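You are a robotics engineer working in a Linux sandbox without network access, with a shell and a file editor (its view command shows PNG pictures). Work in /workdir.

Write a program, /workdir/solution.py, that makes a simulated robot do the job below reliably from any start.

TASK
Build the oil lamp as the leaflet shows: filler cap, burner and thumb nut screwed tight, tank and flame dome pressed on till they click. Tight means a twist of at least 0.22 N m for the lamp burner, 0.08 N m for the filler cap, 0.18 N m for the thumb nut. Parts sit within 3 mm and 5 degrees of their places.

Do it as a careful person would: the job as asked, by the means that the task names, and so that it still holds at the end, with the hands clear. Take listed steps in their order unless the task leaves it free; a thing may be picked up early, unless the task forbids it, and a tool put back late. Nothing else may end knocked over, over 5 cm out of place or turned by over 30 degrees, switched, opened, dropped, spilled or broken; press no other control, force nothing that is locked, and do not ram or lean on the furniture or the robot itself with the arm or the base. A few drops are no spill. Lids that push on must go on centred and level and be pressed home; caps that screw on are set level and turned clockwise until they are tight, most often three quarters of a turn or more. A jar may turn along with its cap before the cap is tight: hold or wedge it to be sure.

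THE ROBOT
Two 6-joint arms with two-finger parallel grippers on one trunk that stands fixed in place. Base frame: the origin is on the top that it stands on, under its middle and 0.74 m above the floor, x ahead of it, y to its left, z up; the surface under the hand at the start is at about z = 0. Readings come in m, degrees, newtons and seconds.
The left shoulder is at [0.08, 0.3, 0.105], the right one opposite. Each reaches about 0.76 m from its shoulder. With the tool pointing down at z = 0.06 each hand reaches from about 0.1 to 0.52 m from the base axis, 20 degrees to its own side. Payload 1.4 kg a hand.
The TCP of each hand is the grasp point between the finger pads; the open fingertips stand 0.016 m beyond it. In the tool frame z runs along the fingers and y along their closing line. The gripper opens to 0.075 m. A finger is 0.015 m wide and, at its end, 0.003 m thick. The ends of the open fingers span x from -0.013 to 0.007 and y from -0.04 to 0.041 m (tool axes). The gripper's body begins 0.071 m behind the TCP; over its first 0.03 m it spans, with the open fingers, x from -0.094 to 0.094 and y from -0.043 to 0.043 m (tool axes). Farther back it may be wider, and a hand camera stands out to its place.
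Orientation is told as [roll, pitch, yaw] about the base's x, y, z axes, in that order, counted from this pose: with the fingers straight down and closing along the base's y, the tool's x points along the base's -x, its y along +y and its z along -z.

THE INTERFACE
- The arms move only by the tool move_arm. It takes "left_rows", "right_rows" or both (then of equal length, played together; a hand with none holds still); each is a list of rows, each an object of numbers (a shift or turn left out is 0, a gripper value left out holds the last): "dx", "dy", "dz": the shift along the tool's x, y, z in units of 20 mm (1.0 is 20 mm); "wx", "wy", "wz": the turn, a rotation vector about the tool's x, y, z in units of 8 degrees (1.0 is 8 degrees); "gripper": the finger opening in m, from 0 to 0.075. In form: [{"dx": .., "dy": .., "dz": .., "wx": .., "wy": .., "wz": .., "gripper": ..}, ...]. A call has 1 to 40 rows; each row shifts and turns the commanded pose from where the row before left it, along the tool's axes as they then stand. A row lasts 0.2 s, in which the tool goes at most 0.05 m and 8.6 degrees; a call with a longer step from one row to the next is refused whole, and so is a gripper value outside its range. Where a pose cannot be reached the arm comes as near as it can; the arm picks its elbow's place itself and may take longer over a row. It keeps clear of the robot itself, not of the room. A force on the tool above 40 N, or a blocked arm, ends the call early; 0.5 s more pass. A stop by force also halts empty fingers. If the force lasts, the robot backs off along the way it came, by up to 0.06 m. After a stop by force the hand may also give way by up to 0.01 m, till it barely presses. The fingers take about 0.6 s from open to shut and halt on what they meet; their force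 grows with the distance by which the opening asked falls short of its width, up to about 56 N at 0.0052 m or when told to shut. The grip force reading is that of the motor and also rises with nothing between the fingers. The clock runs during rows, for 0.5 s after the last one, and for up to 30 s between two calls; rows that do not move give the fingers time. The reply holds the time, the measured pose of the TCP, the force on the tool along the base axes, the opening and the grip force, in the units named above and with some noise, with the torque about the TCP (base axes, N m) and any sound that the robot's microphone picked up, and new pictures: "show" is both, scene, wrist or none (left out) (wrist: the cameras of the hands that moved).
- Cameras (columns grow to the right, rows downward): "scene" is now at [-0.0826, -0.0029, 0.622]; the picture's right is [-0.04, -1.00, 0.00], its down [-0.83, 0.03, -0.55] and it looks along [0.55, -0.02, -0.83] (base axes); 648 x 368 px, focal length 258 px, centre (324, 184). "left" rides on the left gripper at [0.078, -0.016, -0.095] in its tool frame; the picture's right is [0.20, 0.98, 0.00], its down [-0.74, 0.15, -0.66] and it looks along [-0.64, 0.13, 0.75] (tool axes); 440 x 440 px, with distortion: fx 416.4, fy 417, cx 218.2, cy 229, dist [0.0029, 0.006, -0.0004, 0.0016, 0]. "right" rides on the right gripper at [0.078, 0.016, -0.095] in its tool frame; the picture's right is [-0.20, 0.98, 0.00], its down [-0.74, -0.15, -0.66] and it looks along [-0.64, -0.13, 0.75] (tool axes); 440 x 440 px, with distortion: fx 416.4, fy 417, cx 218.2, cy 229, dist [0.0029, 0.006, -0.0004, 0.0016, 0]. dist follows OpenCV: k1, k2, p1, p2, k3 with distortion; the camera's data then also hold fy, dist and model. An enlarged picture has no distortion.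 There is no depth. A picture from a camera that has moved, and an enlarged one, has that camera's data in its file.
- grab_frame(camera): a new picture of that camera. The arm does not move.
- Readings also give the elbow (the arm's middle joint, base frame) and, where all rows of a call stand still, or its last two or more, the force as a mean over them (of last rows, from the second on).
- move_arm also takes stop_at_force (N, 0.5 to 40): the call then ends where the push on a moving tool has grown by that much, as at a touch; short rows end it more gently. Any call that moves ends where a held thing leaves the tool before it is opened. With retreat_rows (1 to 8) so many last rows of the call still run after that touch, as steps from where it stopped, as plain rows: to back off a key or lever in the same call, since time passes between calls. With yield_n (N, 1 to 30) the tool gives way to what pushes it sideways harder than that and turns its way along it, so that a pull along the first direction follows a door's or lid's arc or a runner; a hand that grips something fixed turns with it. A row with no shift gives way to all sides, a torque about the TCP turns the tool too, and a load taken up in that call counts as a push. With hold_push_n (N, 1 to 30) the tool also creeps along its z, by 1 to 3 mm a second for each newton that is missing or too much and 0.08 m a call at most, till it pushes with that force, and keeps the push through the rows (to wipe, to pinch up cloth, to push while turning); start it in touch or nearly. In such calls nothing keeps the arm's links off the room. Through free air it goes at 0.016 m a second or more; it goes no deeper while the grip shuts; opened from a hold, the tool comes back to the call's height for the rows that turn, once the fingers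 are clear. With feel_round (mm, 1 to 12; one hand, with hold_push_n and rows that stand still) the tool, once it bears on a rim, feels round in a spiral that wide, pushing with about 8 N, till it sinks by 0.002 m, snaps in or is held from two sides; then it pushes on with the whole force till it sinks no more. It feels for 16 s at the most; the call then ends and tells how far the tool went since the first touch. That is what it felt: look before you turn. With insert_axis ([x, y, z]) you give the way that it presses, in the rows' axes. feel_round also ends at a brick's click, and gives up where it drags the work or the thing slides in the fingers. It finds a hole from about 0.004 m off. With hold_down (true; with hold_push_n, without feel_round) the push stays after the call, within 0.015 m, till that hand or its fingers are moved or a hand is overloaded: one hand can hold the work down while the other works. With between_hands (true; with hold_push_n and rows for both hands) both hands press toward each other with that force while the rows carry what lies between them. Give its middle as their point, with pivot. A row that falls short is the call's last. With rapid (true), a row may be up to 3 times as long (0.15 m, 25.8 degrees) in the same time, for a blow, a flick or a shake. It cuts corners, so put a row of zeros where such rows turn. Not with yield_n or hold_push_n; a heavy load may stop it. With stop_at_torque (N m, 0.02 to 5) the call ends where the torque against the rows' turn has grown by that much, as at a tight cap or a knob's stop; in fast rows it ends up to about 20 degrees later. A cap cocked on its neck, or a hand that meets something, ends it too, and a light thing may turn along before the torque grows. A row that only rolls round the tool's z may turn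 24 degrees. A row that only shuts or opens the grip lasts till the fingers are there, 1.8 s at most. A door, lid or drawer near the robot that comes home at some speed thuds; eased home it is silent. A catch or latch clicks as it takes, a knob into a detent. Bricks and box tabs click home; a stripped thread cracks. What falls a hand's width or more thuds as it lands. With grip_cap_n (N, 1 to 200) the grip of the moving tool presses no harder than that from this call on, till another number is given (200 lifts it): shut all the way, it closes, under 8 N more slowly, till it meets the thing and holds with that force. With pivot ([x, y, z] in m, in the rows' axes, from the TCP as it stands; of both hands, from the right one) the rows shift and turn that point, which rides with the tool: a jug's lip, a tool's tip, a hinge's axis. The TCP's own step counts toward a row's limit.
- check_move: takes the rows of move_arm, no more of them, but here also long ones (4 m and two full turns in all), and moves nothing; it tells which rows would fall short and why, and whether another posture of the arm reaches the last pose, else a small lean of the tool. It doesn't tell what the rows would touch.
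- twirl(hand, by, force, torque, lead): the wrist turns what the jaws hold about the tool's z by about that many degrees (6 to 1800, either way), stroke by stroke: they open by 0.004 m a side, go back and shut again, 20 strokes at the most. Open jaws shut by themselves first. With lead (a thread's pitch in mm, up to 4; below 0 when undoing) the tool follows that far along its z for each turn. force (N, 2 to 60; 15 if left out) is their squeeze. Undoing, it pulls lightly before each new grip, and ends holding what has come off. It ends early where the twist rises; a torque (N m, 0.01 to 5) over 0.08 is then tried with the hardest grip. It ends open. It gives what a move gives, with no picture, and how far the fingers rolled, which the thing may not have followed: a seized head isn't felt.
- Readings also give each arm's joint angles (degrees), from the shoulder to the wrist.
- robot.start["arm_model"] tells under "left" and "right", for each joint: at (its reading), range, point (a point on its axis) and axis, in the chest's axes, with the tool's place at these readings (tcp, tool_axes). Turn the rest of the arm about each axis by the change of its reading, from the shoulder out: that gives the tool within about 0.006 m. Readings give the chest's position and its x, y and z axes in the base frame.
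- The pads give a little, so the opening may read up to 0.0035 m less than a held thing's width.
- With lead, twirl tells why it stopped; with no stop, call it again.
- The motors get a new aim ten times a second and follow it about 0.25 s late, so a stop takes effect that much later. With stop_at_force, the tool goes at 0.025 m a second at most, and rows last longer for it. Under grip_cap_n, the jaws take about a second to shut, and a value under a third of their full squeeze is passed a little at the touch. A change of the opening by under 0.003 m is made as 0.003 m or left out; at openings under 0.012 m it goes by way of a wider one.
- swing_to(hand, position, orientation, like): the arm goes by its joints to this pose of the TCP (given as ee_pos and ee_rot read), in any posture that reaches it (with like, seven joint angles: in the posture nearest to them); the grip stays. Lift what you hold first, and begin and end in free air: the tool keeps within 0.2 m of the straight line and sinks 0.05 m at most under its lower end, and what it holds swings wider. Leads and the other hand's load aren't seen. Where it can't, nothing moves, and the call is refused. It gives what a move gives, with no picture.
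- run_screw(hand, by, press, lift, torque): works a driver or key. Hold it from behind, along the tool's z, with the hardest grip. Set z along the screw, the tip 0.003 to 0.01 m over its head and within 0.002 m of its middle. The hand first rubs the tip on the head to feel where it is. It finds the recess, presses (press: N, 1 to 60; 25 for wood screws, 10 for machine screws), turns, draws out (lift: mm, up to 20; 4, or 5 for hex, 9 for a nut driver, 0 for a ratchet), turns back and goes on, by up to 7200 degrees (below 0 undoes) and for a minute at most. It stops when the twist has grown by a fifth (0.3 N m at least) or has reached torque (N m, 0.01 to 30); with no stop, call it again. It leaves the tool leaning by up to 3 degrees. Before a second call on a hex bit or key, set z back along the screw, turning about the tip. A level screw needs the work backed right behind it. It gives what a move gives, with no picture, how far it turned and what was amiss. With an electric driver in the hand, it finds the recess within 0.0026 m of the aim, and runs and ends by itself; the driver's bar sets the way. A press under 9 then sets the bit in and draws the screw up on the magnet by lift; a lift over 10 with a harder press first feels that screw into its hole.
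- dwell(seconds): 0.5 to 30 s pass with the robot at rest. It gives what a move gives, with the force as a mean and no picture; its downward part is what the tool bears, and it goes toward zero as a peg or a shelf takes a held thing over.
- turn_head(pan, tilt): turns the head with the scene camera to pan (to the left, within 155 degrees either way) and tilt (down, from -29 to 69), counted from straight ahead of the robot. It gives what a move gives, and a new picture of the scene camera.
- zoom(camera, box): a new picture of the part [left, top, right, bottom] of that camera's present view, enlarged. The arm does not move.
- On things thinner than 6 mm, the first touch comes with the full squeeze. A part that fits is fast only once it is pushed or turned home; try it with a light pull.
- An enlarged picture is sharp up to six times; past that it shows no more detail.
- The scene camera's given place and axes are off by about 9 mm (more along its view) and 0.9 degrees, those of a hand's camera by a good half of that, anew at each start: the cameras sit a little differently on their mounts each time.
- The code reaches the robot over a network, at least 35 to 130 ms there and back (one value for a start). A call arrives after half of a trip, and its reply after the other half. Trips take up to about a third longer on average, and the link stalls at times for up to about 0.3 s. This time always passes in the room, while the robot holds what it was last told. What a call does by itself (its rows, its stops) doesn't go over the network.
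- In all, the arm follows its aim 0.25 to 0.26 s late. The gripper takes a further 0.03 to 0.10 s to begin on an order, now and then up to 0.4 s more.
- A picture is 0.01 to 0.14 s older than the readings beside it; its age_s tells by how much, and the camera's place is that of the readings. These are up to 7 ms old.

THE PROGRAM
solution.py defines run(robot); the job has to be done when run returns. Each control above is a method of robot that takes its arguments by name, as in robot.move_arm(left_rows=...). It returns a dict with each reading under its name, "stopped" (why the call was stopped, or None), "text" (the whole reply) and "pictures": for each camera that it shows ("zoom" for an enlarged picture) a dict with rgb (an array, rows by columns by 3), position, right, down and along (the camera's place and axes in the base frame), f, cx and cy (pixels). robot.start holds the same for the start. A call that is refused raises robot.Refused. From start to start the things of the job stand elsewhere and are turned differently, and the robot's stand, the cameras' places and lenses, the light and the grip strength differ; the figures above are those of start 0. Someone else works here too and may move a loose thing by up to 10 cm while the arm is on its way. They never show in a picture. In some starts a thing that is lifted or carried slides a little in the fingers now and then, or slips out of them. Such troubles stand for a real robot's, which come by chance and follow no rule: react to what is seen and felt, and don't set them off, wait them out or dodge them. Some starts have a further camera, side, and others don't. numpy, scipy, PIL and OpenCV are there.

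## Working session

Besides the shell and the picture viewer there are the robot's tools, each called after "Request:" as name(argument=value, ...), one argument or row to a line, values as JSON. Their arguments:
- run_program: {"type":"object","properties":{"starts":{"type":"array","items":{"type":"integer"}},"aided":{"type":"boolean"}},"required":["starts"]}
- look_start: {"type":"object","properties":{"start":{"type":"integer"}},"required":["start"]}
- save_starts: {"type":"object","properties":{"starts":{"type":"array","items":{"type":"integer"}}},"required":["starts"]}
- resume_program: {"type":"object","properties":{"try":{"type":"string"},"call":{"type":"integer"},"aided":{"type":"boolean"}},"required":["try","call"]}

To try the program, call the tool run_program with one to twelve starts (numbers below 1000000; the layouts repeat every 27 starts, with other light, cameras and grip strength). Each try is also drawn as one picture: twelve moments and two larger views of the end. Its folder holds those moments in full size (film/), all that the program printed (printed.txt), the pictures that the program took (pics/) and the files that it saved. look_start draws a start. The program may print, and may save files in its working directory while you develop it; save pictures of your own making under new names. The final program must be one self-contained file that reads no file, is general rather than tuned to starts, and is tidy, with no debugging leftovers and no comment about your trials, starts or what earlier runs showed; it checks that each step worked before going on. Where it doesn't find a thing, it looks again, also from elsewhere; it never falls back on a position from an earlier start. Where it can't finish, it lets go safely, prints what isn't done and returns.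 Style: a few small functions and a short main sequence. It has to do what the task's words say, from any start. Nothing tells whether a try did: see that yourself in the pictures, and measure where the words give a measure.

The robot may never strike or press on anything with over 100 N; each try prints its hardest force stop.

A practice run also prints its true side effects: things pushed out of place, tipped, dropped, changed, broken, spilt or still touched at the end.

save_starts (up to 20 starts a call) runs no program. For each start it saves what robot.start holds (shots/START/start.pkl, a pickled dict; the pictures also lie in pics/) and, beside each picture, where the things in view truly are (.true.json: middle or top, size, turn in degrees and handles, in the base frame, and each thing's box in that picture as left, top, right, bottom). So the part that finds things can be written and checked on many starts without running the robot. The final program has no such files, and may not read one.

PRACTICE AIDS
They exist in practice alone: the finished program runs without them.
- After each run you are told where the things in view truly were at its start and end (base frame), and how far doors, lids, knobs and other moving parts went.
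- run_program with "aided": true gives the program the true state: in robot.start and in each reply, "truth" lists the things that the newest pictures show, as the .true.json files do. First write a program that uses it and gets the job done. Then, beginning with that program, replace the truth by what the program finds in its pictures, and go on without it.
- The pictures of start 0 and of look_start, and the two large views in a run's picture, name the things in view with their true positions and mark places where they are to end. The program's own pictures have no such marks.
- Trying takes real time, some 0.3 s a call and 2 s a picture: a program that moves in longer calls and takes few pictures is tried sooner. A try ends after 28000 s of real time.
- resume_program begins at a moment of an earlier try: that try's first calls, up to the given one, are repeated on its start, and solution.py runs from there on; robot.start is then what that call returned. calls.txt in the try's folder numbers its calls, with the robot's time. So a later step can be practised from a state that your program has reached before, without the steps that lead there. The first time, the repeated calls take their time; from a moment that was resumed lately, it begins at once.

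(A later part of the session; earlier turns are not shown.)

```bash
cd /workdir; cat src/d_arm.py src/e_shop.py
```

```text
from c_vision import *


# ---------------------------------------------------------------- keeping clear

LEVERS = np.radians([0.5, 0.5, 0.45, 0.28, 0.22, 0.16])
PARKED = np.array([0.0, -25, 70, 45, 90, 0])
TABLE = block((-2000, 2000), (-2000, 2000), (-100, 0))
RANDOM = np.random.default_rng(0)


class Obstacles:
    """The blocks of some things as they stand now, and the table's."""

    def __init__(self, world, things):
        blocks = [(thing, world.pose(thing) @ T, *rest) for thing in things for T, *rest in thing.blocks]
        self.owners, poses, halves, rounded = zip((None, *TABLE), *blocks)
        self.views = np.array([inverse(T) for T in poses])
        self.halves, self.rounded = np.array(halves)[:, None], np.array(rounded)

    def gaps(self, points):
        """The distance of each block from each point."""
        at = points @ self.views[:, :3, :3].swapaxes(1, 2) + self.views[:, None, :3, 3]
        at[self.rounded, :, 0], at[self.rounded, :, 1] = length(at[self.rounded, :, :2]), 0
        beyond = np.abs(at) - self.halves
        return length(np.maximum(beyond, 0)) + np.minimum(beyond.max(2), 0)


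class Room:
    """What an arm must keep clear of; its fingers and load may come close to the near things."""

    def __init__(self, arm, gap=None, near=(), but=(), loaded=True):
        world, other = arm.world, arm.other
        self.arm = arm
        self.obstacles = Obstacles(world, [thing for thing in world.placed() if thing is not arm.load and thing not in but])
        self.others = arm_balls(other.name, PARKED if other in but else other.joints(), hand_balls(other.name, other.gap))
        self.balls = hand_balls(arm.name, arm.gap if gap is None else gap)
        if arm.load and loaded:
            points = carry(world.seen_from(arm.hand, arm.load), arm.load.mesh.samples(50))
            self.balls = np.vstack([np.c_[points, np.zeros(50)], self.balls])
        tips = np.arange(len(self.balls) + 2 + len(LINK_BALLS)) < len(self.balls) - len(BODY_BALLS) - len(STALK_BALLS)
        self.lenient = np.array([owner in near for owner in self.obstacles.owners])[:, None] & tips
        self.lenient[[owner is world.things["trunk"] for owner in self.obstacles.owners], -len(LINK_BALLS):2 - len(LINK_BALLS)] = True

    def clearance(self, q):
        balls = arm_balls(self.arm.name, q, self.balls)
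        at, radii = balls[:, :3], balls[:, 3]
        gaps = self.obstacles.gaps(at) - radii
        others = cdist(at, self.others[:, :3]) - radii[:, None] - self.others[:, 3]
        upper = slice(-len(LINK_BALLS), 3 - len(LINK_BALLS))
        own = cdist(at[:len(self.balls)], at[upper]) - radii[:len(self.balls), None] - radii[upper]
        wrist = length(at[-1, :2] - base_of(self.arm.name)[:2]) - 0.07
        return min(np.where(self.lenient & (gaps > -MM), 1, gaps).min(), others.min() - 0.01, 3 * own.min(), 3 * wrist)

    def ease(self, *poses, scale=1):
        """How easily the tool takes these poses (0 to 15); -inf if it cannot take one."""
        joints = [joints_for(self.arm.name, T) for T in poses]
        room = min(joint_room(self.arm.readings(q)) for q in joints)
        clearance = min(self.clearance(q) for q in joints) / scale if room > 4 else 0
        return min(clearance / 0.002, 10.0) + min(room / 4, 5.0) if clearance > 0.004 else -np.inf


class Router:
    """Finds a way between two postures that keeps a margin, or less where the ends force it."""

    def __init__(self, room, start, goal, margin):
        self.room, self.ends, self.margin = room, np.array([start, goal]), margin
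        self.tight = np.array([room.clearance(q) for q in self.ends]) - 2 * MM

    def reach(self, a, b):
        """The farthest posture on the straight way from a to b."""
        way, done, share = length((b - a) * LEVERS), 0.0, 0.0
        while done < 1:
            q = a + share * (b - a)
            needed = min(self.margin, np.min(self.tight + 0.15 * length((self.ends - q) * LEVERS)))
            spare = self.room.clearance(q) - needed
            if spare < 0:
                return a + done * (b - a)
            done, share = share, min(1.0, share + (0.7 * spare + 0.006) / max(way, 1e-6))
        return b

    def sample(self):
        """A posture near the straight way, drawn more or less toward the parked one."""
        q = self.ends[0] + RANDOM.random() * (self.ends[1] - self.ends[0])
        q = q + RANDOM.random() ** 2 * (PARKED - q) * (0, 1, 1, 1, 1, 0) + RANDOM.normal(0, (10, 8, 10, 15, 10, 20))
        return np.clip(q, LOWEST + 6, HIGHEST - 6)

    def way(self):
        start, goal = self.ends
        trees = [[[start]], [[goal]]]
        for attempt in range(600):
            target = self.sample() if attempt else goal
            for tree in trees if attempt % 2 == 0 else trees[::-1]:
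                branch = min(tree, key=lambda branch: length((branch[-1] - target) * LEVERS))
                target = self.reach(branch[-1], target)
                tree.append(branch + [target])
            if trees[0][-1][-1] is trees[1][-1][-1]:
                return self.shortened(trees[0][-1] + trees[1][-1][-2::-1])
        raise Trouble("no free way for the arm")

    def shortened(self, path):
        for rounds in range(3):
            if rounds:
                path = [q for a, b in zip(path, path[1:]) for q in (a, (2 * a + b) / 3, (a + 2 * b) / 3)] + path[-1:]
            kept, i = path[:1], 0
            while i < len(path) - 1:
                i = next(j for j in range(len(path) - 1, i, -1) if j == i + 1 or self.reach(path[i], path[j]) is path[j])
                kept.append(path[i])
            path = kept
        return path


# ---------------------------------------------------------------- an arm

DEAD_BAND = np.array([0.08, 0.15, 0.0, 0.45, 0.5, 0.45])
ROW_UNITS = np.repeat([np.radians(8), 0.02], 3)
OPEN = 0.075
STIFFNESS = 3000.0


class Arm:
    """Moves one arm to true poses, allowing for the errors and the friction of its joints."""

    def __init__(self, shop, name):
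        self.shop, self.world, self.name = shop, shop.world, name
        start = shop.robot.start
        self.aim = pose_of(start[name + "_ee_pos"], start[name + "_ee_rot"])
        self.hand = self.world.add_hand(name, joints_for(name, self.aim))
        self.camera, self.fingers = self.world.add(Thing(name + " camera")), self.world.add(Thing(name + " fingers"))
        self.camera.lens = lens_of(name, start["pictures"][name])
        self.world.put(self.camera, inverse(self.aim) @ camera_pose(start["pictures"][name]), doubt(0.5, 0.5, 4, 4), self.hand)
        self.world.put(self.fingers, np.eye(4), doubt(), self.hand)
        self.way, self.gap = np.zeros(6), -1.0
        self.load = self.choice = self.other = None
        self.read(start)

    def read(self, reply):
        self.world.moved(self.hand, joints_for(self.name, pose_of(reply[self.name + "_ee_pos"], reply[self.name + "_ee_rot"])))
        if abs(reply[self.name + "_finger_gap"] - self.gap) > 0.15 * MM:
            self.gap = reply[self.name + "_finger_gap"]
            self.fingers.mesh = finger_mesh(self.gap)

    def pose(self):
        return self.world.pose(self.hand)

    def joints(self):
        return self.hand.q + self.world.joint_errors(self.hand, self.hand.q)

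    def readings(self, q):
        return q - self.world.joint_errors(self.hand, q) if np.isfinite(q[0]) else q

    def resting_aim(self):
        """The commanded pose at which the arm would stand as it does, pressing on nothing."""
        return tool_pose(self.name, self.hand.q + DEAD_BAND * self.way)

    def play(self, aims, **options):
        """Commands these poses, a row each; the reply's "stopped" also tells of a row that fell short."""
        for first in range(0, len(aims), 40):
            rows = []
            for aim in aims[first:first + 40]:
                step = between(np.eye(4), inverse(self.aim) @ aim) / ROW_UNITS
                rows.append(dict(zip(("wx", "wy", "wz", "dx", "dy", "dz"), step.tolist())))
                self.aim = aim
            reply = self.shop.call("move_arm", **{self.name + "_rows": rows}, **options)
            if reply["stopped"] or "out of reach" in reply["text"]:
                self.aim = self.resting_aim()
                return dict(reply, stopped=reply["stopped"] or "out of reach")
        return reply

    def follow(self, path, rest=2, **options):
        """Goes through true postures, with each joint led by its dead band."""
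        aims, last = [self.aim], self.hand.q
        for q in map(self.readings, path):
            if joint_room(q) < -1.5:
                raise Trouble("a pose is out of reach")
            turning = (np.abs(q - last) > 0.12) | ((q - last) * self.way > 0)
            self.way, last = np.where(turning, np.sign(q - last), self.way), np.where(turning, q, last)
            aims += straight(aims[-1], tool_pose(self.name, q + DEAD_BAND * self.way), 0.045, 8.0)
        return self.play(aims[1:] + aims[-1:] * rest, **options)

    def move(self, path, trust=1.0, **options):
        """Follows a path through free air, and takes the place reached as the new reckoning."""
        reply = self.follow(path, **options)
        self.aim = nudged(self.aim, trust * between(self.aim, self.resting_aim()))
        if reply["stopped"]:
            raise Trouble(f"the {self.name} arm was stopped: {reply['stopped']}")

    def relax(self):
        """Stops pressing."""
        self.play(straight(self.aim, self.resting_aim()))

    def feel_down(self, reach, force):
        """Presses down and feels round for a hole, then stops pressing."""
        axis = -self.pose()[2, :3]
        reply = self.play([self.aim] * 2, hold_push_n=force, feel_round=reach, insert_axis=axis.tolist())
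        self.aim = shift(z=-reply[self.name + "_wrist_force"][2] / STIFFNESS) @ self.resting_aim()
        self.relax()

    def line(self, T, step=0.01):
        return [joints_for(self.name, pose) for pose in straight(self.pose(), T, step)]

    def glide(self, T, **options):
        self.move(self.line(T), **options)

    def travel(self, q, margin=0.02):
        """Goes to a posture round whatever is in the way, with a halt at each corner."""
        if joint_room(self.readings(q)) < 0:
            raise Trouble("a pose is out of reach")
        way = Router(Room(self), self.joints(), q, margin).way()
        path = []
        for a, b in zip(way, way[1:]):
            rows = int(length((b - a) * LEVERS) / (0.025 if self.load else 0.04)) + 2
            path += [a + (b - a) * (1 - np.cos(np.pi * (i + 1) / rows)) / 2 for i in range(rows)]
        if len(path) > 14:
            self.move(path[:-6])
        self.move(path[-6 * (len(path) > 14):])

    def settle(self, T, within, point=(0, 0, 0), upward=1.0, tries=5):
        """Corrects till a point that rides with the tool is in place; the wrist moves only if it must."""
        for attempt in range(tries):
            q, wanted = self.joints(), joints_for(self.name, T)
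            wrist = np.abs(wanted - q)[3:] > 0.8 + 0.5 * attempt
            if not wrist.any() and length((carry(T, point) - carry(self.pose(), point)) * (1, 1, upward)) < within:
                return
            q[3:] = np.where(wrist, wanted[3:], q[3:])
            for _ in range(2):
                pose, joints, axes = chain(self.name, q)
                at = carry(pose, point)
                q[:3] += np.degrees(np.linalg.solve(np.cross(axes[:3], at - joints[:3]).T, carry(T, point) - at))
            self.move([q], trust=0.6)

    def grip(self, gap, force=200):
        self.shop.call("move_arm", **{self.name + "_rows": [{"gripper": float(min(gap, OPEN))}]}, grip_cap_n=force)

    def rise(self):
        """Leaves the start pose straight upward, leaning out as far as the wrist needs."""
        T = self.pose()
        outward = turn(2, SIDE[self.name] * self.joints()[0])
        axis = outward[:3, 1]
        heights = np.linspace(T[2, 3], 0.3, 9)[1:]
        self.move([joints_for(self.name, nudged(T, np.r_[-axis * max(z - 0.14, 0) * 4.9, 0, 0, z - T[2, 3]])) for z in heights])


def lens_of(name, data):
    """A camera's name, focal length, centre and picture size."""
    return name, data["f"], np.array([data["cx"], data["cy"]]), np.array(np.shape(data["rgb"])[1::-1])
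from d_arm import *


# ---------------------------------------------------------------- looking

RESTS = {"cap": (0, 90, 180), "washer": (0,), "burner": (0, 90, 118), "wick": (90,), "collar": (0, 90, 180),
         "dome": (0, 90, 180), "nut": (0, 90, 180), "chimney": (0, 80, 99, 180), "reflector": (52, 90, -90)}
ANGULAR = ("leaflet", "stand", "tank", "rack", "reflector")
HOLDERS = {"wick": corners([0], [0], [8]), "washer": corners(range(40, 101, 4), range(-20, 21, 4), (9, 18)),
           "reflector": corners([-80], [25], [69])}
SLIDES = [doubt(0.3, 0.3, 0.2, 0.2), np.r_[np.radians([2, 10, 2]), 0.005, 0.0005, 0.005]]
LEAST_FIT = {"glass": 0.25}
LEAST_MERIT = {"glass": 0.2, "mirror": 0.42}


def grid(step, xs=(-0.04, 0.74), ys=(-0.76, 0.76)):
    return corners(np.arange(*xs, step), np.arange(*ys, step), [0])


def resting(thing, tilt, yaw):
    """The thing's pose when it lies on the origin with that tilt."""
    T = turn(2, yaw) @ turn(0, -tilt)
    x, y, _ = carry(T, thing.mesh.centre) * (tilt != 0)
    return shift(-x, -y, -carry(T, thing.mesh.points)[:, 2].min()) @ T


def rests_of(thing, tilts):
    yaws = range(0, 360, 10 if thing.name in ANGULAR else 15)
    return [resting(thing, tilt, yaw) for tilt in tilts for yaw in (yaws if thing.name in ANGULAR or tilt % 180 else [0])]


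def doubt_lying(thing, T):
    """How far off a guess of a thing that lies on something may be."""
    if thing.name in ("leaflet", "reflector", "washer") or lean(T) % 180 > 1 or T[2, 3] > 0.005:
        return doubt(2 if thing.name == "leaflet" else 7, 7, 8, 7 if thing.name == "washer" else 4)
    return doubt(0.1, 6 * (thing.name in ANGULAR), 8, 0.2)


class Shop:
    """The robot with its arms and cameras, and all that it has seen."""

    def __init__(self, robot):
        self.robot, self.world = robot, World()
        self.things = {thing.name: self.world.add(thing) for thing in make_things()}
        self.world.put(self.world.add(make_trunk()), np.eye(4), doubt())
        self.head, self.top = self.world.add(Thing("scene")), self.world.add(Thing("table top"))
        self.arms = [Arm(self, name) for name in SIDE]
        self.arms[0].other, self.arms[1].other = self.arms[::-1]
        self.troubles = self.clicks = 0

    def call(self, control, **arguments):
        reply = getattr(self.robot, control)(**arguments)
        for arm in self.arms:
            arm.read(reply)
        self.clicks += bool(re.search(r"heard:.*(snap|click)", reply["text"]))
        return reply

    def zoom(self, camera, low, high):
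        box = [int(round(v)) for v in (*low, *high)]
        return self.robot.zoom(camera=camera.lens[0], box=box)["pictures"]["zoom"]

    def close_up(self, camera, point, radius):
        """An enlarged picture of what lies within the radius round a point."""
        _, f, centre, size = camera.lens
        at = carry(inverse(self.world.pose(camera)), point)
        half = size / size.min() * np.clip(f * radius / max(at[2], 0.02), size.min() / 10, size.min() / 2 - 1)
        middle = np.clip(at[:2] / max(at[2], 0.02) * f + centre, half, size - half)
        self.world.age(camera)
        return Picture(camera, self.zoom(camera, middle - half, middle + half))

    def overview(self, pan=0, tilt=55):
        """The head's whole view, pieced together from enlarged pictures."""
        data = self.call("turn_head", pan=pan, tilt=tilt)["pictures"]["scene"]
        self.head.lens = _, f, centre, size = lens_of("scene", data)
        self.world.put(self.head, camera_pose(data), doubt(0.9, 0.9, 8, 8))
        f, centre, whole = 2.8 * f, 2.8 * centre, np.zeros((*(2.8 * size[::-1]).astype(int), 3), np.float32)
        for corner in itertools.product((0, 0.32, 0.64), repeat=2):
            (x0, y0), (x1, y1) = np.int32(size * corner), np.int32(size * np.add(corner, 0.36))
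            tile = self.zoom(self.head, (x0, y0), (x1, y1))
            gain = np.mean(data["rgb"][y0:y1, x0:x1], axis=(0, 1)) / np.mean(tile["rgb"], axis=(0, 1))
            k = f / tile["f"]
            M = np.array([[k, 0, centre[0] - k * tile["cx"]], [0, k, centre[1] - k * tile["cy"]]])
            cv2.warpAffine(np.float32(tile["rgb"] * gain), M, whole.shape[1::-1], whole, borderMode=cv2.BORDER_TRANSPARENT)
        return Picture(self.head, {"rgb": whole, "f": f, "cx": centre[0], "cy": centre[1]})

    def fit(self, picture, thing, wanted=False):
        """Fits a thing; one in a hand may have slid, and a loose one that is wanted may have been nudged."""
        doubts = [doubt()]
        if any(thing is arm.load for arm in self.arms):
            doubts = SLIDES
        elif wanted and thing.parent is None and thing.name != "rack":
            doubts += [0.6 * doubt_lying(thing, thing.local)]
        return self.world.refit(picture, thing, LEAST_FIT.get(thing.colour, 0.38), doubts)

    def in_view(self):
        """The things whose places are known well enough to be fitted."""
        return [thing for thing in self.things.values() if thing.known() and thing.name != "leaflet"]

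    def look(self, arm, point, radius, things=()):
        """Fits these things and all others in a hand's view; tells which of them were seen."""
        picture = self.close_up(arm.camera, point, radius)
        order = [arm.fingers, *things, *(thing for thing in self.in_view() if thing not in things)]
        return [thing for thing in order if self.fit(picture, thing, thing in things)]

    # ------------------------------------------------------------ finding

    def floors(self, spots, thing):
        """The spots raised onto the stand, the tank or the rack where one of these lies under them."""
        spots = spots.copy()
        for under in (self.things[name] for name in ("stand", "rack", "tank")):
            if under.known() and thing.name not in ANGULAR[:4]:
                T, half, _ = under.blocks[0]
                T = self.world.pose(under) @ T
                inside = np.all(np.abs(carry(inverse(T), spots)[:, :2]) < half[:2], axis=1)
                spots[inside, 2] = T[2, 3] + half[2]
        return spots

    def places(self, thing, spots):
        """Rests and spots where the thing may be, the likelier ones first, each with its weight."""
        rack, tilts = self.things["rack"], RESTS.get(thing.name, (0,))
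        if rack.local is not None and thing.name in HOLDERS:
            holder = carry(self.world.pose(rack), HOLDERS[thing.name] * MM)
            yield rests_of(thing, [0]), holder, 1
            near = length(spots - holder[0]) < 0.25
            if thing.name == "reflector" and not near.all():
                yield from itertools.islice(self.places(thing, spots[near]), 1, None)
        yield rests_of(thing, tilts[:1]), spots, 1
        for tilt in tilts[1:]:
            yield rests_of(thing, [tilt]), spots, 1 if thing.name == "reflector" else 0.7

    def find(self, picture, thing, around=None):
        """Searches the picture for a thing, all over the table or round a point."""
        step, best, thing.local = 0.007 if thing.name in ANGULAR else 0.004, (0, None), None
        spots, least = self.floors(grid(step), thing), LEAST_MERIT.get(thing.colour, 0.3)
        if around is not None:
            spots = spots[length(spots - around) < 0.16]
        for rests, spots, weight in self.places(thing, spots):
            found = self.world.search(picture, thing, rests, spots, step, doubt_lying, 20 if thing.colour == "mirror" else 8)
            best = max([best, *((weight * merit, T) for merit, T in found)], key=lambda result: result[0])
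            if best[0] > 1.3 * least:
                break
        if best[0] > least:
            self.world.put(thing, best[1], doubt_lying(thing, best[1]))
            self.world.fit(picture, thing, 0.2)
            self.world.explain(picture, thing)
        return thing.local is not None

    def missing(self):
        return [thing for thing in self.things.values() if thing.local is None]

    def measure_top(self, picture):
        """Finds the table's edges, and keeps the arms from going past the far three."""
        T = self.world.pose(self.things["rack"])
        spots = carry(T, grid(0.01, (-1.2, 1.2), (-1.2, 0.6)))
        at = carry(inverse(self.world.pose(self.head)), spots)
        table = cv2.erode(picture.likeness("table"), np.ones((7, 7), np.uint8))
        on = carry(inverse(T), spots[(picture.read(table, picture.pixels(at)) > 0.5) & (at[:, 2] > 0.2)]) / MM
        (left, front, _), (right, back, _) = np.percentile(on, (0.1, 99.9), axis=0)
        self.top.blocks = [block(xs, ys, (-100, 1500)) for xs, ys in (
            ((left - 500, left - 100), (front + 300, back)), ((right + 10, right + 500), (front, back)),
            ((left, right), (back + 10, back + 500)))]
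        self.top.edges = np.array([(left, front), (right, back)]) * MM
        self.world.put(self.top, np.eye(4), doubt(), self.things["rack"])

    def viewpoint(self, room, point, distances, hidden=(), worth=lambda way: 0):
        """The merit of the posture from which a hand's camera has the best view of the point, and that posture."""
        arm, sight = room.arm, Obstacles(self.world, [thing for thing in self.world.placed() if thing not in hidden])
        eye, ray = arm.camera.local[:3, 3], unit(arm.camera.local[:3, 2] + (0.12, 0, 0.1))
        outward, options = heading(point - base_of(arm.name)), [(-np.inf, None)]
        for yaw, tilt, distance in itertools.product(range(-105, 106, 15), range(-30, 51, 10), distances):
            T = turn(2, outward + yaw) @ turn(1, -tilt) @ DOWN
            way = T[:3, :3] @ ray
            T[:3, 3] = point - distance * way - T[:3, :3] @ eye
            ease = room.ease(T, scale=2)
            if ease > 5:
                line = point - np.arange(0.04, distance, 0.015)[:, None] * way
                clear = min(sight.gaps(line)[1:].min(), (cdist(line, room.others[:, :3]) - room.others[:, 3]).min())
                options.append((ease + min(clear, 0.025) / 0.002 + worth(way) + RANDOM.normal(0, 0.3), joints_for(arm.name, T)))
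        return max(options, key=lambda option: option[0])

    def turn_to(self, room, point, distances, **wishes):
        """Takes an arm to a viewpoint; tells whether there is one."""
        q = self.viewpoint(room, point, distances, **wishes)[1]
        if q is not None:
            room.arm.travel(q, 0.035)
        return q is not None

    def park(self, *arms):
        for arm in arms:
            if length((arm.joints() - PARKED) * LEVERS) > 0.05:
                arm.travel(PARKED)

    def survey(self):
        """Confirms every thing where it was, or finds it anew."""
        self.park(*self.arms)
        picture = self.overview()
        loose = [thing for thing in self.things.values() if thing.local is None or thing.parent is None]
        if self.top.known():
            self.take_bearings(picture)
        for thing in loose:
            if thing.known() and not self.fit(picture, thing) and thing.name not in ("rack", "leaflet") and self.shows(picture, thing):
                thing.local = None
        self.explain(picture)
        for thing in self.missing():
            self.find(picture, thing)
        if not self.top.known() and self.things["rack"].known():
            self.measure_top(picture)

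    def shows(self, picture, thing):
        """Whether most of the thing would show in the picture."""
        T = self.world.seen_from(picture.camera, thing)
        points = carry(T, thing.mesh.samples(100, inverse(T)[:3, 3]))
        return self.world.in_sight(picture, points).sum() > 0.5 * np.sum(~thing.mesh.hides(T, points))

    def take_bearings(self, picture):
        """Fits the things in a hand's view, starting from the one that most others agree with."""
        world, things = self.world, self.in_view()
        saved = world.x, world.P
        results = [(0.55, *saved)]
        for first in things:
            if self.fit(picture, first):
                results.append((sum(self.fit(picture, thing) for thing in things if thing is not first), world.x, world.P))
            world.x, world.P = saved
        agreement, world.x, world.P = max(results, key=lambda result: result[0])
        return agreement > 0.55

    def scan(self, arm, needed=0):
        """Looks over the table with a hand till nothing is missing and so many views have given bearings."""
        for x, y in ((0.32, 0.05), (0.36, 0.28), (0.2, 0.15), (0.45, 0.1), (0.45, 0.52), (0.2, 0.5), (0.3, -0.1), (0.58, 0.3)):
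            point = np.array([x, -SIDE[arm.name] * y, 0])
            if (needed > 0 or self.missing()) and self.turn_to(Room(arm), point, (0.32, 0.38, 0.44), worth=lambda way: -8 * way[2]):
                picture = self.close_up(arm.camera, point, 1.0)
                needed -= self.take_bearings(picture)
                if self.missing():
                    self.explain(picture)
                    for thing in self.missing():
                        self.find(picture, thing, point)
        self.park(arm)

    def explain(self, picture):
        for thing in self.world.placed():
            if thing.mesh:
                self.world.explain(picture, thing)

    def get_ready(self):
        """Measures each hand's camera against its fingers, clears the view and looks round."""
        for arm in self.arms:
            for gap in (0.02, OPEN):
                arm.grip(gap)
                self.look(arm, arm.pose()[:3, 3], 1.0)
            arm.rise()
        self.survey()
        for arm in self.arms:
            self.scan(arm, 3)
```

```bash
cd /workdir; cat src/f_job.py
```

```text
from e_shop import *


# ---------------------------------------------------------------- taking and laying down

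Grip = collections.namedtuple("Grip", "points width bite tilt yaws askew force")
ROUND = range(0, 360, 15)
GRIPS = {  # where the pads bear, the width there, how far they reach down (mm), best tilt, choices, squeeze (N)
    "stand": Grip([(42, -32, 19), (-42, -32, 19)], 65.6, 10, 0, (0, 180), (0,), 200),
    "tank": Grip([(0, 0, 34)], 58, 22, 0, (0, 180), (0, -8, 8, -16, 16), 200),
    "cap": Grip([(0, 0, 9)], 24.8, 11, 10, ROUND, (0,), 30),
    "washer": Grip([(0, 0, 2.4)], 50, 2.8, 0, ROUND, (0,), 15),
    "burner": Grip([(0, 0, 12)], 44, 14, 10, ROUND, (0,), 30),
    "wick": Grip([(0, 0, 98)], 9.1, 7, 25, ROUND, (0,), 15),
    "collar": Grip([(0, 0, 12)], 58, 13, 15, ROUND, (0,), 30),
    "dome": Grip([(0, 0, 21.5)], 36, 9, 15, ROUND, (0,), 200),
    "reflector": Grip([(0, 0, 39), (0, 0, 45)], 15.5, 16, 60, (90, -90), (0, -10, 10, -20, 20), 200),
    "nut": Grip([(0, 0, 9.5)], 25.6, 10, 30, ROUND, (0,), 30),
    "chimney": Grip([(0, 0, 141)], 39.8, 26, 42, ROUND, (0,), 30),
}
PAD = np.array([(x, 0, z) for z in np.arange(-12, 16.1, 0.5) for x in np.arange(-30, 6.1, 0.5)
                if x > np.interp(z, *np.array(FINGER)[:, :2].T)]) * MM
BACK = shift(z=-0.06)
NOWHERE = np.zeros((0, 3))


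def lifted(part, tool):
    return shift(z=0.042 if part.name == "wick" else 0.02) @ tool


def opening(part, spare=22):
    return min(OPEN, (GRIPS[part.name].width + spare) * MM)


def grasp_pose(part, T, choice):
    """The tool's pose for holding the part, which is at T."""
    point, yaw, tilt, askew = choice
    tool = T @ shift(*np.multiply(point, MM)) @ turn(2, yaw) @ turn(1, -tilt) @ turn(0, askew) @ DOWN
    heights = PAD @ tool[2, :3]
    bite = min(GRIPS[part.name].bite * MM, 1.35 * (tool[2, 3] - carry(T, part.mesh.points)[:, 2].min()))
    return tool @ shift(*-PAD[heights < heights.min() + bite].mean(0))


def squeezed(part, held):
    """The part's pose in the hand once the pads have centred it."""
    points = np.multiply(GRIPS[part.name].points, MM)
    point = points[np.argmin(length(carry(held, points)))]
    normal = unit(held[1, :3] * (1, 1, 0))
    normal = np.round(normal) if part.name in ANGULAR else normal
    lever = np.cross(held[:3, :3] @ normal, (0, 1, 0))
    out = nudged(held, np.r_[unit(lever) * np.arcsin(min(length(lever), 1)), 0, 0, 0])
    out[:3, 3] += carry(held, point) * (1, 0, 1) - carry(out, point)
    return out


def touching(shop, part, T):
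    """The table, the part and whatever it touches at T."""
    obstacles = Obstacles(shop.world, shop.world.placed())
    gaps = obstacles.gaps(carry(T, part.mesh.samples(200))).min(1)
    return {None, part, *(owner for owner, gap in zip(obstacles.owners, gaps) if gap < 5 * MM)}


def takings(shop, part, but=()):
    """Ways to take the part, best first: the merit, the arm, the choice of grasp and the part's pose in the hand."""
    T, grip, options = shop.world.pose(part), GRIPS[part.name], []
    near, own = touching(shop, part, T), Obstacles(shop.world, [part])
    shut = hand_balls("left", opening(part, 3))[:2 * len(FINGER_BALLS)]
    rooms = [Room(arm, opening(part), near, [arm.other, *but]) for arm in shop.arms]
    for choice in itertools.product(grip.points, grip.yaws, range(-130, 131, 5), grip.askew):
        slope = (T @ turn(2, choice[1]) @ turn(1, -choice[2]) @ turn(0, choice[3]))[2]
        if slope[2] > 0.45 and abs(slope[1]) < 0.45:
            tool = grasp_pose(part, T, choice)
            held = squeezed(part, inverse(tool) @ T)
            if np.min(own.gaps(carry(T @ inverse(held), shut[:, :3]))[1:] - shut[:, 3]) < -MM:
                continue
            cost = abs(choice[2] - grip.tilt) / 5 + abs(choice[3]) / 3 + 10 * abs(slope[1]) + (choice[0][2] - grip.points[0][2]) / 4
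            for room in rooms:
                ease = room.ease(tool, tool @ BACK, lifted(part, tool))
                if ease > 0:
                    merit = ease - cost + RANDOM.normal(0, 0.1 + min(shop.troubles, 2))
                    options.append((merit, room.arm, choice, held))
    return sorted(options, key=lambda option: -option[0])


def sight_part(shop, arm, part):
    """Looks at a loose part from close by; if it is not where it should be, it is searched for round there."""
    middle = carry(shop.world.pose(part), part.mesh.centre)
    if part not in shop.look(arm, middle, part.mesh.radius + 0.03, [part]):
        picture, part.local = shop.close_up(arm.camera, middle, 1.0), None
        shop.explain(picture)
        shop.find(picture, part, middle * (1, 1, 0))
        raise Trouble(f"the {part.name} is not where it was")


def grips(arm, part):
    return -4.5 < arm.gap / MM - GRIPS[part.name].width < 2.5


def check_grip(arm, part):
    if not grips(arm, part):
        raise Trouble(f"the {part.name} is not in the grip")


def take(shop, part, arm, choice):
    """Closes in on the part, looking twice on the way, and grips it."""
    world = shop.world

    def goal():
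        return grasp_pose(part, world.pose(part), choice)

    shop.park(arm.other)
    arm.grip(opening(part))
    arm.travel(joints_for(arm.name, goal() @ BACK))
    sight_part(shop, arm, part)
    arm.glide(goal() @ shift(z=-0.03))
    sight_part(shop, arm, part)
    arm.settle(goal() @ shift(z=-0.02), 1.5 * MM)
    arm.glide(goal() @ shift(z=-0.002), stop_at_force=15)
    arm.settle(goal(), 0.8 * MM)
    arm.grip(0, GRIPS[part.name].force)
    check_grip(arm, part)
    world.put(part, squeezed(part, world.seen_from(arm.hand, part)), doubt(1.5, 1.5, 0.7, 0.7), arm.hand)
    arm.load, arm.choice = part, choice


def lift(shop, arm):
    arm.glide(lifted(arm.load, arm.pose()))
    check_grip(arm, arm.load)


def let_go(shop, arm, parent=None, spare=12):
    """Opens the fingers and draws them back."""
    part, arm.load = arm.load, None
    shop.world.hand_over(part, parent, doubt(1.5, 1.5, 1.5, 1.5))
    arm.grip(opening(part, spare))
    arm.glide(arm.pose() @ shift(z=-0.035))


def free_spots(shop, part, avoid):
    """Spots on the table with room round them for the part and a hand."""
    spots = grid(0.025, (0.1, 0.55), (-0.6, 0.6))
    low, high = shop.top.edges
    on = carry(inverse(shop.world.pose(shop.top)), spots)[:, :2]
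    spots = spots[np.all((on > low + 0.1) & (on < high - 0.1), axis=1)]
    obstacles = Obstacles(shop.world, [thing for thing in shop.world.placed() if thing is not part])
    room = np.minimum(obstacles.gaps(spots + 0.01 * UP)[1:].min(0), cdist(spots, avoid).min(1, initial=1))
    room -= length(part.mesh.points[:, :2]).max()
    return spots[room > 0.025], room[room > 0.025]


def layings(shop, part, avoid):
    """Poses in which to lay the part down so that it is easy to take and mount, best first."""
    spots, room = free_spots(shop, part, avoid)
    here, options = shop.world.pose(part)[:3, 3], []
    bases = [base_of(name) for name in (SIDE if part.name != "reflector" else ["left"])]
    for spot, space in zip(spots, room):
        base = min(bases, key=lambda base: length(spot - base))
        cost = 10 * abs(length((spot - base)[:2]) - 0.33) + 3 * length(spot - here) - 20 * min(space, 0.07)
        for tilt, turned in itertools.product(RESTS.get(part.name, (0,))[:2], range(-150, 181, 30)):
            yaw = heading(spot - base) - 90 * (part.name != "tank") + turned
            options.append((cost + abs(turned) / 100 + 3 * (tilt != RESTS.get(part.name, (0,))[0]), spot, tilt, yaw))
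    return [shift(*spot) @ resting(part, tilt, yaw) for _, spot, tilt, yaw in sorted(options, key=lambda o: o[0])[:1500]]


def find_laying(shop, part, ways, avoid=NOWHERE):
    """The best pose on the table that one of these ways of holding the part can reach, and that way."""
    rooms = {arm: Room(arm, opening(part), [None], [arm.other, part], loaded=False) for arm in shop.arms}
    for T, (_, arm, choice, held) in itertools.product(layings(shop, part, avoid), ways):
        tool = T @ inverse(held)
        if tool[2, 2] < -0.5 and rooms[arm].ease(tool, tool @ BACK, lifted(part, tool)) > 9:
            return T, arm, choice
    raise Trouble(f"no way to move the {part.name}")


def set_aside(shop, part, avoid=NOWHERE):
    """Moves a loose part to a better place on the table."""
    T, arm, choice = find_laying(shop, part, takings(shop, part)[:40], avoid)
    take(shop, part, arm, choice)
    lift(shop, arm)
    lay_down(shop, arm, T)


def unload(shop, arm):
    """Lays down what the arm holds."""
    lay_down(shop, arm, find_laying(shop, arm.load, [(0, arm, None, shop.world.seen_from(arm.hand, arm.load))])[0])


def make_room(shop, part):
    """Moves the nearest loose part whose going lets a hand at this one."""
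    here = shop.world.pose(part)[:3, 3]
    loose = [thing for thing in shop.in_view() if thing.name in GRIPS and thing.parent is None and thing.name != "stand"]
    for other in sorted(loose, key=lambda thing: length(shop.world.pose(thing)[:3, 3] - here))[1:4]:
        if takings(shop, part, [other]) and takings(shop, other):
            return set_aside(shop, other, here + 0.08 * corners((-1, 0, 1), (-1, 0, 1), [0]))
    raise Trouble(f"no way to take the {part.name}")


def lay_down(shop, arm, T):
    world, part = shop.world, arm.load

    def goal(height):
        held = world.seen_from(arm.hand, part)
        return shift(z=height) @ (T if part.name in ANGULAR else spun_like(T, planned @ held)) @ inverse(held)

    planned = T @ inverse(world.seen_from(arm.hand, part))
    sight_load(shop, arm)
    arm.travel(joints_for(arm.name, goal(0.04)))
    sight_load(shop, arm)
    arm.glide(goal(0.015))
    arm.settle(goal(0.012), 2 * MM)
    arm.follow(arm.line(goal(-0.003), 0.003), stop_at_force=8)
    arm.relax()
    let_go(shop, arm, spare=22)
    world.put(part, T, doubt_lying(part, T))
    sight_part(shop, arm, part)


def sight_load(shop, arm):
    """Measures how the part sits in the hand, where it may have slid."""
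    check_grip(arm, arm.load)
    shop.look(arm, arm.pose()[:3, 3], 0.03 + arm.load.mesh.radius, [arm.load])


# ---------------------------------------------------------------- the stand's place

PLATE = np.array([p for p in corners(np.linspace(-81, 81, 9), np.linspace(-79, 79, 9), [8]) if abs(p[:2]).max() > 78]) * MM


def slide_path(start, goal, delay, bow):
    """Poses of the stand on a bowed way from start to goal; it begins to turn after a share of that way."""
    step, times = between(start, goal), np.linspace(0, 1 + delay, 24)
    aside = 4 * bow * np.cross(UP, unit(step[3:]))
    return [nudged(start, np.r_[step[:3] * turned, (step[3:] + aside * (1 - gone)) * gone])
            for turned, gone in zip(np.maximum(times - delay, 0), np.minimum(times, 1))]


def plan_slide(shop):
    """The path to a place where both arms can work on the lamp, and the parts that lie in the way."""
    world, stand = shop.world, shop.things["stand"]
    start = world.pose(stand)
    obstacles = Obstacles(world, [thing for thing in world.placed() if thing is not stand])
    now, plans = obstacles.gaps(carry(start, PLATE)).min(1), []
    for spot, delay, bow in itertools.product(grid(0.02, (0.19, 0.3), (-0.12, 0.081)), (0, 0.5, 1), (0, -0.04, 0.04)):
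        goal = shift(*spot) @ turn(2, heading(spot - base_of("left")) - 62)
        path = slide_path(start, goal, delay, bow)
        swept = np.vstack([carry(T, PLATE) for T in path])
        passing, staying = obstacles.gaps(swept).min(1), obstacles.gaps(carry(goal, PLATE)).min(1)
        tall = np.array([owner is shop.things["chimney"] for owner in obstacles.owners])
        hit = (passing < np.minimum(0.015, now - 0.002) + 0.06 * tall) | (staying < 0.025 + 0.08 * tall)
        blockers = {owner for owner, blocked in zip(obstacles.owners[1:], hit[1:]) if blocked}
        cost = sum(1 if thing.name in GRIPS and thing.name not in ("wick", "washer") else 20 for thing in blockers)
        plans.append((cost + 12 * length(spot - (0.25, 0, 0)) + 0.1 * delay + 5 * abs(bow), path, blockers, swept))
    return min(plans, key=lambda plan: plan[0])[1:]


def slide_on(shop, path):
    """Drags the stand by a pair of its clips as far along the path as one grasp allows."""
    world, stand, options = shop.world, shop.things["stand"], []
    for _, arm, choice, held in takings(shop, stand)[:60]:
        room, count = Room(arm, OPEN, [None], [arm.other, stand]), 0
        post = Obstacles(world, [stand])
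        for T in path:
            tool = T @ inverse(held)
            if room.ease(tool, tool @ BACK) < 4:
                break
            links = arm_balls(arm.name, joints_for(arm.name, tool), BODY_BALLS)
            if np.min(post.gaps(carry(path[0] @ inverse(T), links[:, :3])) - links[:, 3]) < 0.012:
                break
            count += 1
        options.append((count - len(options) / 20, count, arm, choice))
    if not options or max(count for _, count, _, _ in options) < 3:
        raise Trouble("no way to move the stand")
    _, count, arm, choice = max(options, key=lambda option: option[0])
    take(shop, stand, arm, choice)
    tools = [T @ inverse(world.seen_from(arm.hand, stand)) for T in path[:count]]
    arm.follow([joints_for(arm.name, T) for a, b in zip(tools, tools[1:]) for T in straight(a, b)])
    arm.relax()
    let_go(shop, arm)
    T = world.pose(stand)
    world.put(stand, shift(*T[:2, 3]) @ turn(2, heading(T[:, 0])), doubt(0.1, 5, 8, 0.2))
    sight_part(shop, arm, stand)
    return path[count - 1:]
```

```bash
cd /workdir; cat src/g_mount.py
```

```text
from f_job import *


# ---------------------------------------------------------------- mounting

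Step = collections.namedtuple("Step", "host seat clear entry catch play twist")
STEPS = {  # the seat on the host; heights over it where the part is clear, enters and is caught; side play (mm); N m
    "tank": Step("stand", (0, -32, 10), 30, 14, 9, 1.0, 0),
    "cap": Step("tank", (46, 0, 50), 25, 10, 6.5, 0.8, 0.08),
    "washer": Step("tank", (-16, 0, 50), 30, 16, 1.5, 1.0, 0),
    "burner": Step("tank", (-16, 0, 53.5), 28, 12.5, 8, 0.8, 0.22),
    "wick": Step("burner", (0, 0, -51.5), 108, 96, 3, 1.0, 0),
    "collar": Step("burner", (0, 0, 18), 46, 6, 2, 0.45, 0),
    "dome": Step("burner", (0, 0, 24), 40, 10, 7, 0.6, 0),
    "reflector": Step("stand", (-16, 61, 151), 72, 60, 2.5, 0.6, 0),
    "nut": Step("stand", (-16, 61, 199), 26, 12, 9, 0.6, 0.18),
    "chimney": Step("collar", (0, 0, 4), 52, 16, 3, 1.0, 0),
}
CLICKING = ("tank", "dome")
PITCH = 2.0
SPINS = np.arange(0, 360, 5)


def host_of(shop, part):
    return shop.things[STEPS[part.name].host]


def seat_of(shop, part):
    return shop.world.pose(host_of(shop, part)) @ shift(*np.multiply(STEPS[part.name].seat, MM))


def off_seat(shop, part):
    """How far the part is beside and above its seat (mm), and how far it is turned out of it."""
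    T = inverse(seat_of(shop, part)) @ shop.world.pose(part)
    return length(T[:2, 3]) / MM, T[2, 3] / MM, max(lean(T), abs(heading(T[:, 0])) * (part.name in ANGULAR))


def lamp_room(shop, arm, part):
    lamp = [thing for thing in shop.things.values() if thing.mounted or thing.name == "stand"]
    return Room(arm, opening(part, 12), lamp, [arm.other, part], loaded=False)


def mountings(shop, room, part, held):
    """The merit of mounting a part that is held so, and the tool's best pose for it with the part in its seat."""
    step, seat = STEPS[part.name], seat_of(shop, part)
    tools = [seat @ turn(2, spin) @ inverse(held) for spin in ([0] if part.name in ANGULAR else SPINS)]
    eases = np.array([room.ease(tool, tool @ shift(z=-0.035), shift(z=step.clear * MM) @ tool) for tool in tools])
    if step.twist:
        eases += sum(np.cumprod([np.roll(eases > 2, way * k) for k in range(1, 13)], axis=0).sum(0) for way in (1, -1)) / 3
    eases += 0.3 * (np.maximum(np.roll(eases, 2), 0) + np.maximum(np.roll(eases, -2), 0))
    return eases.max(), tools[eases.argmax()]


def plan_mount(shop, part):
    """The best arm and grasp for taking the part and mounting it, if there is one."""
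    rooms, merits, options = {arm: lamp_room(shop, arm, part) for arm in shop.arms}, {}, [(-np.inf, None, None)]
    for merit, arm, choice, held in takings(shop, part):
        key = arm, choice[0], choice[1] * (part.name in ANGULAR), *choice[2:]
        if key not in merits:
            merits[key] = mountings(shop, rooms[arm], part, held)[0]
        options.append((merit + merits[key], arm, choice))
    return max(options, key=lambda option: option[0])[1:]


class Mounting:
    """Brings the part in an arm's grip into its seat, watched by both hands."""

    def __init__(self, shop, arm):
        self.shop, self.world, self.arm, self.part = shop, shop.world, arm, arm.load
        self.step, self.host, self.watchers = STEPS[arm.load.name], host_of(shop, arm.load), [arm]
        self.merit, self.planned = mountings(shop, lamp_room(shop, arm, self.part), self.part, self.held())

    def held(self):
        return self.world.seen_from(self.arm.hand, self.part)

    def goal(self, height):
        """The tool's pose that has the part so many mm above its seat."""
        seat = seat_of(self.shop, self.part)
        seat = seat if self.part.name in ANGULAR else spun_like(seat, self.planned @ self.held())
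        return seat @ shift(z=height * MM) @ inverse(self.held())

    def height(self):
        return off_seat(self.shop, self.part)[1]

    def mouth(self):
        return carry(seat_of(self.shop, self.part), (0, 0, self.step.entry * MM))

    def watch(self):
        """Measures the part against its host from each watching hand."""
        self.world.loosen(self.host, doubt(0.05, 0.1, 0.2, 0.1))
        radius = min(0.03 + length(self.part.mesh.points[:, :2]).max(), 0.09)
        seen = [thing for arm in self.watchers for thing in self.shop.look(arm, self.mouth(), radius, [self.host, self.part])]
        check_grip(self.arm, self.part)
        if self.host not in seen and not any(thing.mounted for thing in seen):
            raise Trouble("the lamp is not where it was")
        if self.part not in seen:
            raise Trouble(f"the {self.part.name} has shifted in the grip")

    def call_watcher(self):
        """Brings the other hand's camera to look across the line of sight of this one's."""
        arm, room = self.arm, Room(self.arm.other)
        lower = arm_balls(arm.name, joints_for(arm.name, self.goal(0)), hand_balls(arm.name, OPEN))
        room.others = np.vstack([room.others, lower])
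        own = unit((self.mouth() - self.world.pose(arm.camera)[:3, 3]) * (1, 1, 0))
        lamp = [thing for thing in self.shop.things.values() if thing.mounted or thing is self.part]
        if self.shop.turn_to(room, self.mouth(), (0.2, 0.25, 0.3), hidden=lamp,
                             worth=lambda way: 8 * abs(np.cross(own, way)[2]) + 4 * way[2]):
            self.watchers.append(arm.other)

    def line_up(self, height, play):
        self.arm.glide(self.goal(height), stop_at_force=12)
        for _ in range(3):
            self.watch()
            beside, _, askew = off_seat(self.shop, self.part)
            if beside < play and askew < 2:
                return
            self.arm.settle(self.goal(height), 0.8 * play * MM, self.held()[:3, 3], upward=0.3)

    def approach(self):
        arm = self.arm
        self.shop.park(arm.other)
        arm.travel(joints_for(arm.name, self.goal(self.step.clear + 10)))
        sight_load(self.shop, arm)
        self.call_watcher()
        self.watch()
        self.line_up(self.step.clear, 1.5)

    def push(self, depth, force):
        """Goes so many mm straight down, or till the push has grown by the force."""
        return self.arm.follow(self.arm.line(shift(z=-depth * MM) @ self.arm.pose(), 0.004), stop_at_force=force)

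    def insert(self):
        """Lowers the part till it is in its seat, or on the thread or the catch."""
        for _ in range(4):
            self.line_up(self.step.entry + 3, self.step.play)
            self.push(self.height() + 2, 8)
            if self.height() > self.step.catch:
                self.arm.feel_down(3, 10)
            if self.height() < self.step.catch:
                return
        raise Trouble(f"the {self.part.name} does not go in")

    def press(self, clicks):
        """Pushes ever harder till a click is heard."""
        for depth in (10, 15, 22):
            if self.shop.clicks == clicks:
                self.push(depth, 36)
                self.arm.relax()
        if self.shop.clicks == clicks:
            raise Trouble(f"the {self.part.name} does not click")

    def finish(self):
        """Lets go and checks the part's place."""
        self.arm.relax()
        let_go(self.shop, self.arm, self.host)
        middle = carry(self.world.pose(self.part), self.part.mesh.centre) if self.part.name != "wick" else self.mouth()
        seen = [thing for arm in self.watchers
                for thing in self.shop.look(arm, middle, self.part.mesh.radius + 0.03, [self.host, self.part])]
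        if self.part not in seen or not in_place(self.shop, self.part):
            self.world.hand_over(self.part, None, doubt(3, 3, 2, 2))
            raise Trouble(f"the {self.part.name} is not in its place")
        self.part.mounted = True


class Screwing:
    """Turns a part down its thread, stroke by stroke, about the axis of its seat."""

    def __init__(self, shop, arm):
        self.shop, self.world, self.arm, self.part = shop, shop.world, arm, arm.load
        self.grasp, self.level = shop.world.seen_from(self.part, arm.hand), off_seat(shop, self.part)[1]
        arm.load = None
        self.reckon()
        shop.park(arm.other)
        self.room = lamp_room(shop, arm, self.part)

    def reckon(self):
        seat = np.add(STEPS[self.part.name].seat, self.level * UP) * MM
        self.world.put(self.part, shift(*seat), doubt(1.5, 0, 0.4, 1.5), host_of(self.shop, self.part))

    def tool(self, spin, sunk=0.0):
        return seat_of(self.shop, self.part) @ shift(z=(self.level - sunk) * MM) @ turn(2, spin) @ self.grasp

    def spin(self):
        return heading((inverse(seat_of(self.shop, self.part)) @ self.arm.pose() @ inverse(self.grasp))[:, 0])

    def free(self, way):
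        """How far the tool can turn on that way."""
        spin = self.spin()
        return max(itertools.takewhile(lambda a: self.room.ease(self.tool(spin + way * a)) > 3, range(5, 161, 5)), default=0)

    def stroke(self, step, torque):
        """Turns clockwise till the twist rises; gives whether it did, and how far the tool got."""
        spin = self.spin()
        path = [self.tool(spin - a, 0.5 + a * PITCH / 360) for a in np.arange(step, max(self.free(-1), 10) + 0.1, step)]
        reply = self.arm.follow([joints_for(self.arm.name, T) for T in path], stop_at_torque=torque)
        turned = wrapped(spin - self.spin())
        self.level -= turned * PITCH / 360
        self.arm.relax()
        return "torque" in (reply["stopped"] or ""), turned

    def regrip(self):
        """Opens, turns back, measures the part's height and grips it again."""
        arm, part = self.arm, self.part
        arm.grip(opening(part, 12))
        self.grasp = grasp_pose(part, np.eye(4), arm.choice)
        spin, back = self.spin(), self.free(1)
        arm.move([joints_for(arm.name, self.tool(spin + a)) for a in np.linspace(0, back, back // 7 + 2)])
        self.reckon()
        seen = self.shop.look(arm, self.world.pose(part)[:3, 3], 0.05, [host_of(self.shop, part), part])
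        if part not in seen:
            raise Trouble(f"the {part.name} is off its thread")
        self.level = off_seat(self.shop, part)[1]
        arm.settle(self.tool(spin + back), MM)
        arm.grip(0, GRIPS[part.name].force)
        check_grip(arm, part)

    def tighten(self):
        """The part is tight when the twist stops two strokes running, with the part down."""
        twist, stops, levels = STEPS[self.part.name].twist, 0, [np.inf] * 8
        while self.level < levels[-8] - 0.3:
            if self.free(-1) < 30:
                self.regrip()
            levels.append(self.level)
            stopped, turned = self.stroke(2.0 if stops else 4.0 if self.level < 2 else 6.0, twist + 0.06)
            stops = (stops + 1 if turned < 12 else 1) if stopped else 0
            if stops >= 2 and self.level < 2:
                self.arm.load = self.part
                return
        raise Trouble(f"the {self.part.name} does not get tight")


def in_place(shop, part):
    beside, above, askew = off_seat(shop, part)
    return np.hypot(beside, above) < 2.7 and askew < 4.5


def entered(shop, part):
    """Whether the part is already on its way into its seat."""
    beside, above, askew = off_seat(shop, part)
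    return beside < 2 and askew < 8 and above < STEPS[part.name].catch


def mount(shop, part):
    """One go at a part: it is mounted, or at least put where that is easier."""
    arm = next((arm for arm in shop.arms if arm.load is part), None)
    if arm is None:
        arm, choice = plan_mount(shop, part)
        if arm is None:
            return set_aside(shop, part) if takings(shop, part) else make_room(shop, part)
        take(shop, part, arm, choice)
        if not entered(shop, part):
            lift(shop, arm)
    job, clicks = Mounting(shop, arm), shop.clicks
    if not entered(shop, part):
        if job.merit < 0:
            return unload(shop, arm)
        job.approach()
        job.insert()
    if part.name in CLICKING:
        job.press(clicks)
    if job.step.twist:
        job.watchers = [arm]
        Screwing(shop, arm).tighten()
    job.finish()


# ---------------------------------------------------------------- the whole job

def stand_placed(shop):
    """Whether the stand is where both arms can work on the lamp."""
    T = shop.world.pose(shop.things["stand"])
    turned = wrapped(heading(T[:, 0]) - heading(T[:3, 3] - base_of("left")) + 62)
    return 0.17 < T[0, 3] < 0.33 and -0.14 < T[1, 3] < 0.1 and abs(turned) < 15


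def place_stand(shop):
    path, blockers, swept = plan_slide(shop)
    for part in blockers:
        return set_aside(shop, part, swept)
    while len(path) > 1:
        path = slide_on(shop, path)


def back_off(shop, arm):
    """Frees a hand after a trouble: with its load straight up, or else open and backward."""
    part = arm.load
    arm.relax()
    if part and part.name != "stand" and grips(arm, part) and not (host_of(shop, part).known() and entered(shop, part)):
        away = shift(z=0.06) @ arm.pose()
    else:
        if part:
            shop.world.hand_over(part, None, doubt(5, 5, 3, 3))
        arm.load, away = None, arm.pose() @ shift(z=-0.04)
        arm.grip(min(arm.gap + 0.015, OPEN))
    reachable = list(itertools.takewhile(lambda q: joint_room(arm.readings(q)) > 0, arm.line(away)))
    if reachable and arm.pose()[2, 3] < 0.3:
        arm.move(reachable, stop_at_force=15)


def recover(shop):
    """Clears the view and finds out afresh where everything is."""
    for arm in shop.arms:
        back_off(shop, arm)
    for thing in shop.things.values():
        if thing.known() and thing.parent in shop.things.values() and not thing.mounted:
            shop.world.hand_over(thing, None, doubt(2, 2, 1, 1))
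    shop.survey()


def advance(shop, part):
    """Takes the next step toward having the part mounted."""
    stand = shop.things["stand"]
    for arm in shop.arms:
        if not (part.known() and stand.known()):
            shop.scan(arm)
    if not (part.known() and stand.known()):
        raise Trouble(f"the {(part if stand.known() else stand).name} is not to be seen")
    for arm in shop.arms:
        if arm.load and (arm.load is not part or not stand_placed(shop)):
            return unload(shop, arm)
    return mount(shop, part) if stand_placed(shop) else place_stand(shop)


def build(shop, part):
    """Keeps at a part till it is mounted; tells whether it is."""
    shop.troubles, troubled = 0, False
    for _ in range(12):
        try:
            if troubled:
                recover(shop)
            advance(shop, part)
            troubled = False
        except (Trouble, shop.robot.Refused) as trouble:
            print(f"{part.name}: {trouble}")
            shop.troubles, troubled = shop.troubles + 1, True
        if part.mounted:
            return True
    return False


def leave(shop):
    """Lays down whatever is held and takes the hands clear."""
    for arm in shop.arms:
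        for step in (back_off, unload, lambda shop, arm: shop.park(arm)):
            try:
                if arm.load or step is not unload:
                    step(shop, arm)
            except (Trouble, shop.robot.Refused) as trouble:
                print(trouble)


def run(robot):
    shop = Shop(robot)
    shop.get_ready()
    for name in STEPS:
        if not build(shop, shop.things[name]):
            break
    leave(shop)
    undone = [name for name in STEPS if not shop.things[name].mounted]
    print("not done: " + ", ".join(undone) if undone else "the lamp is built")
```

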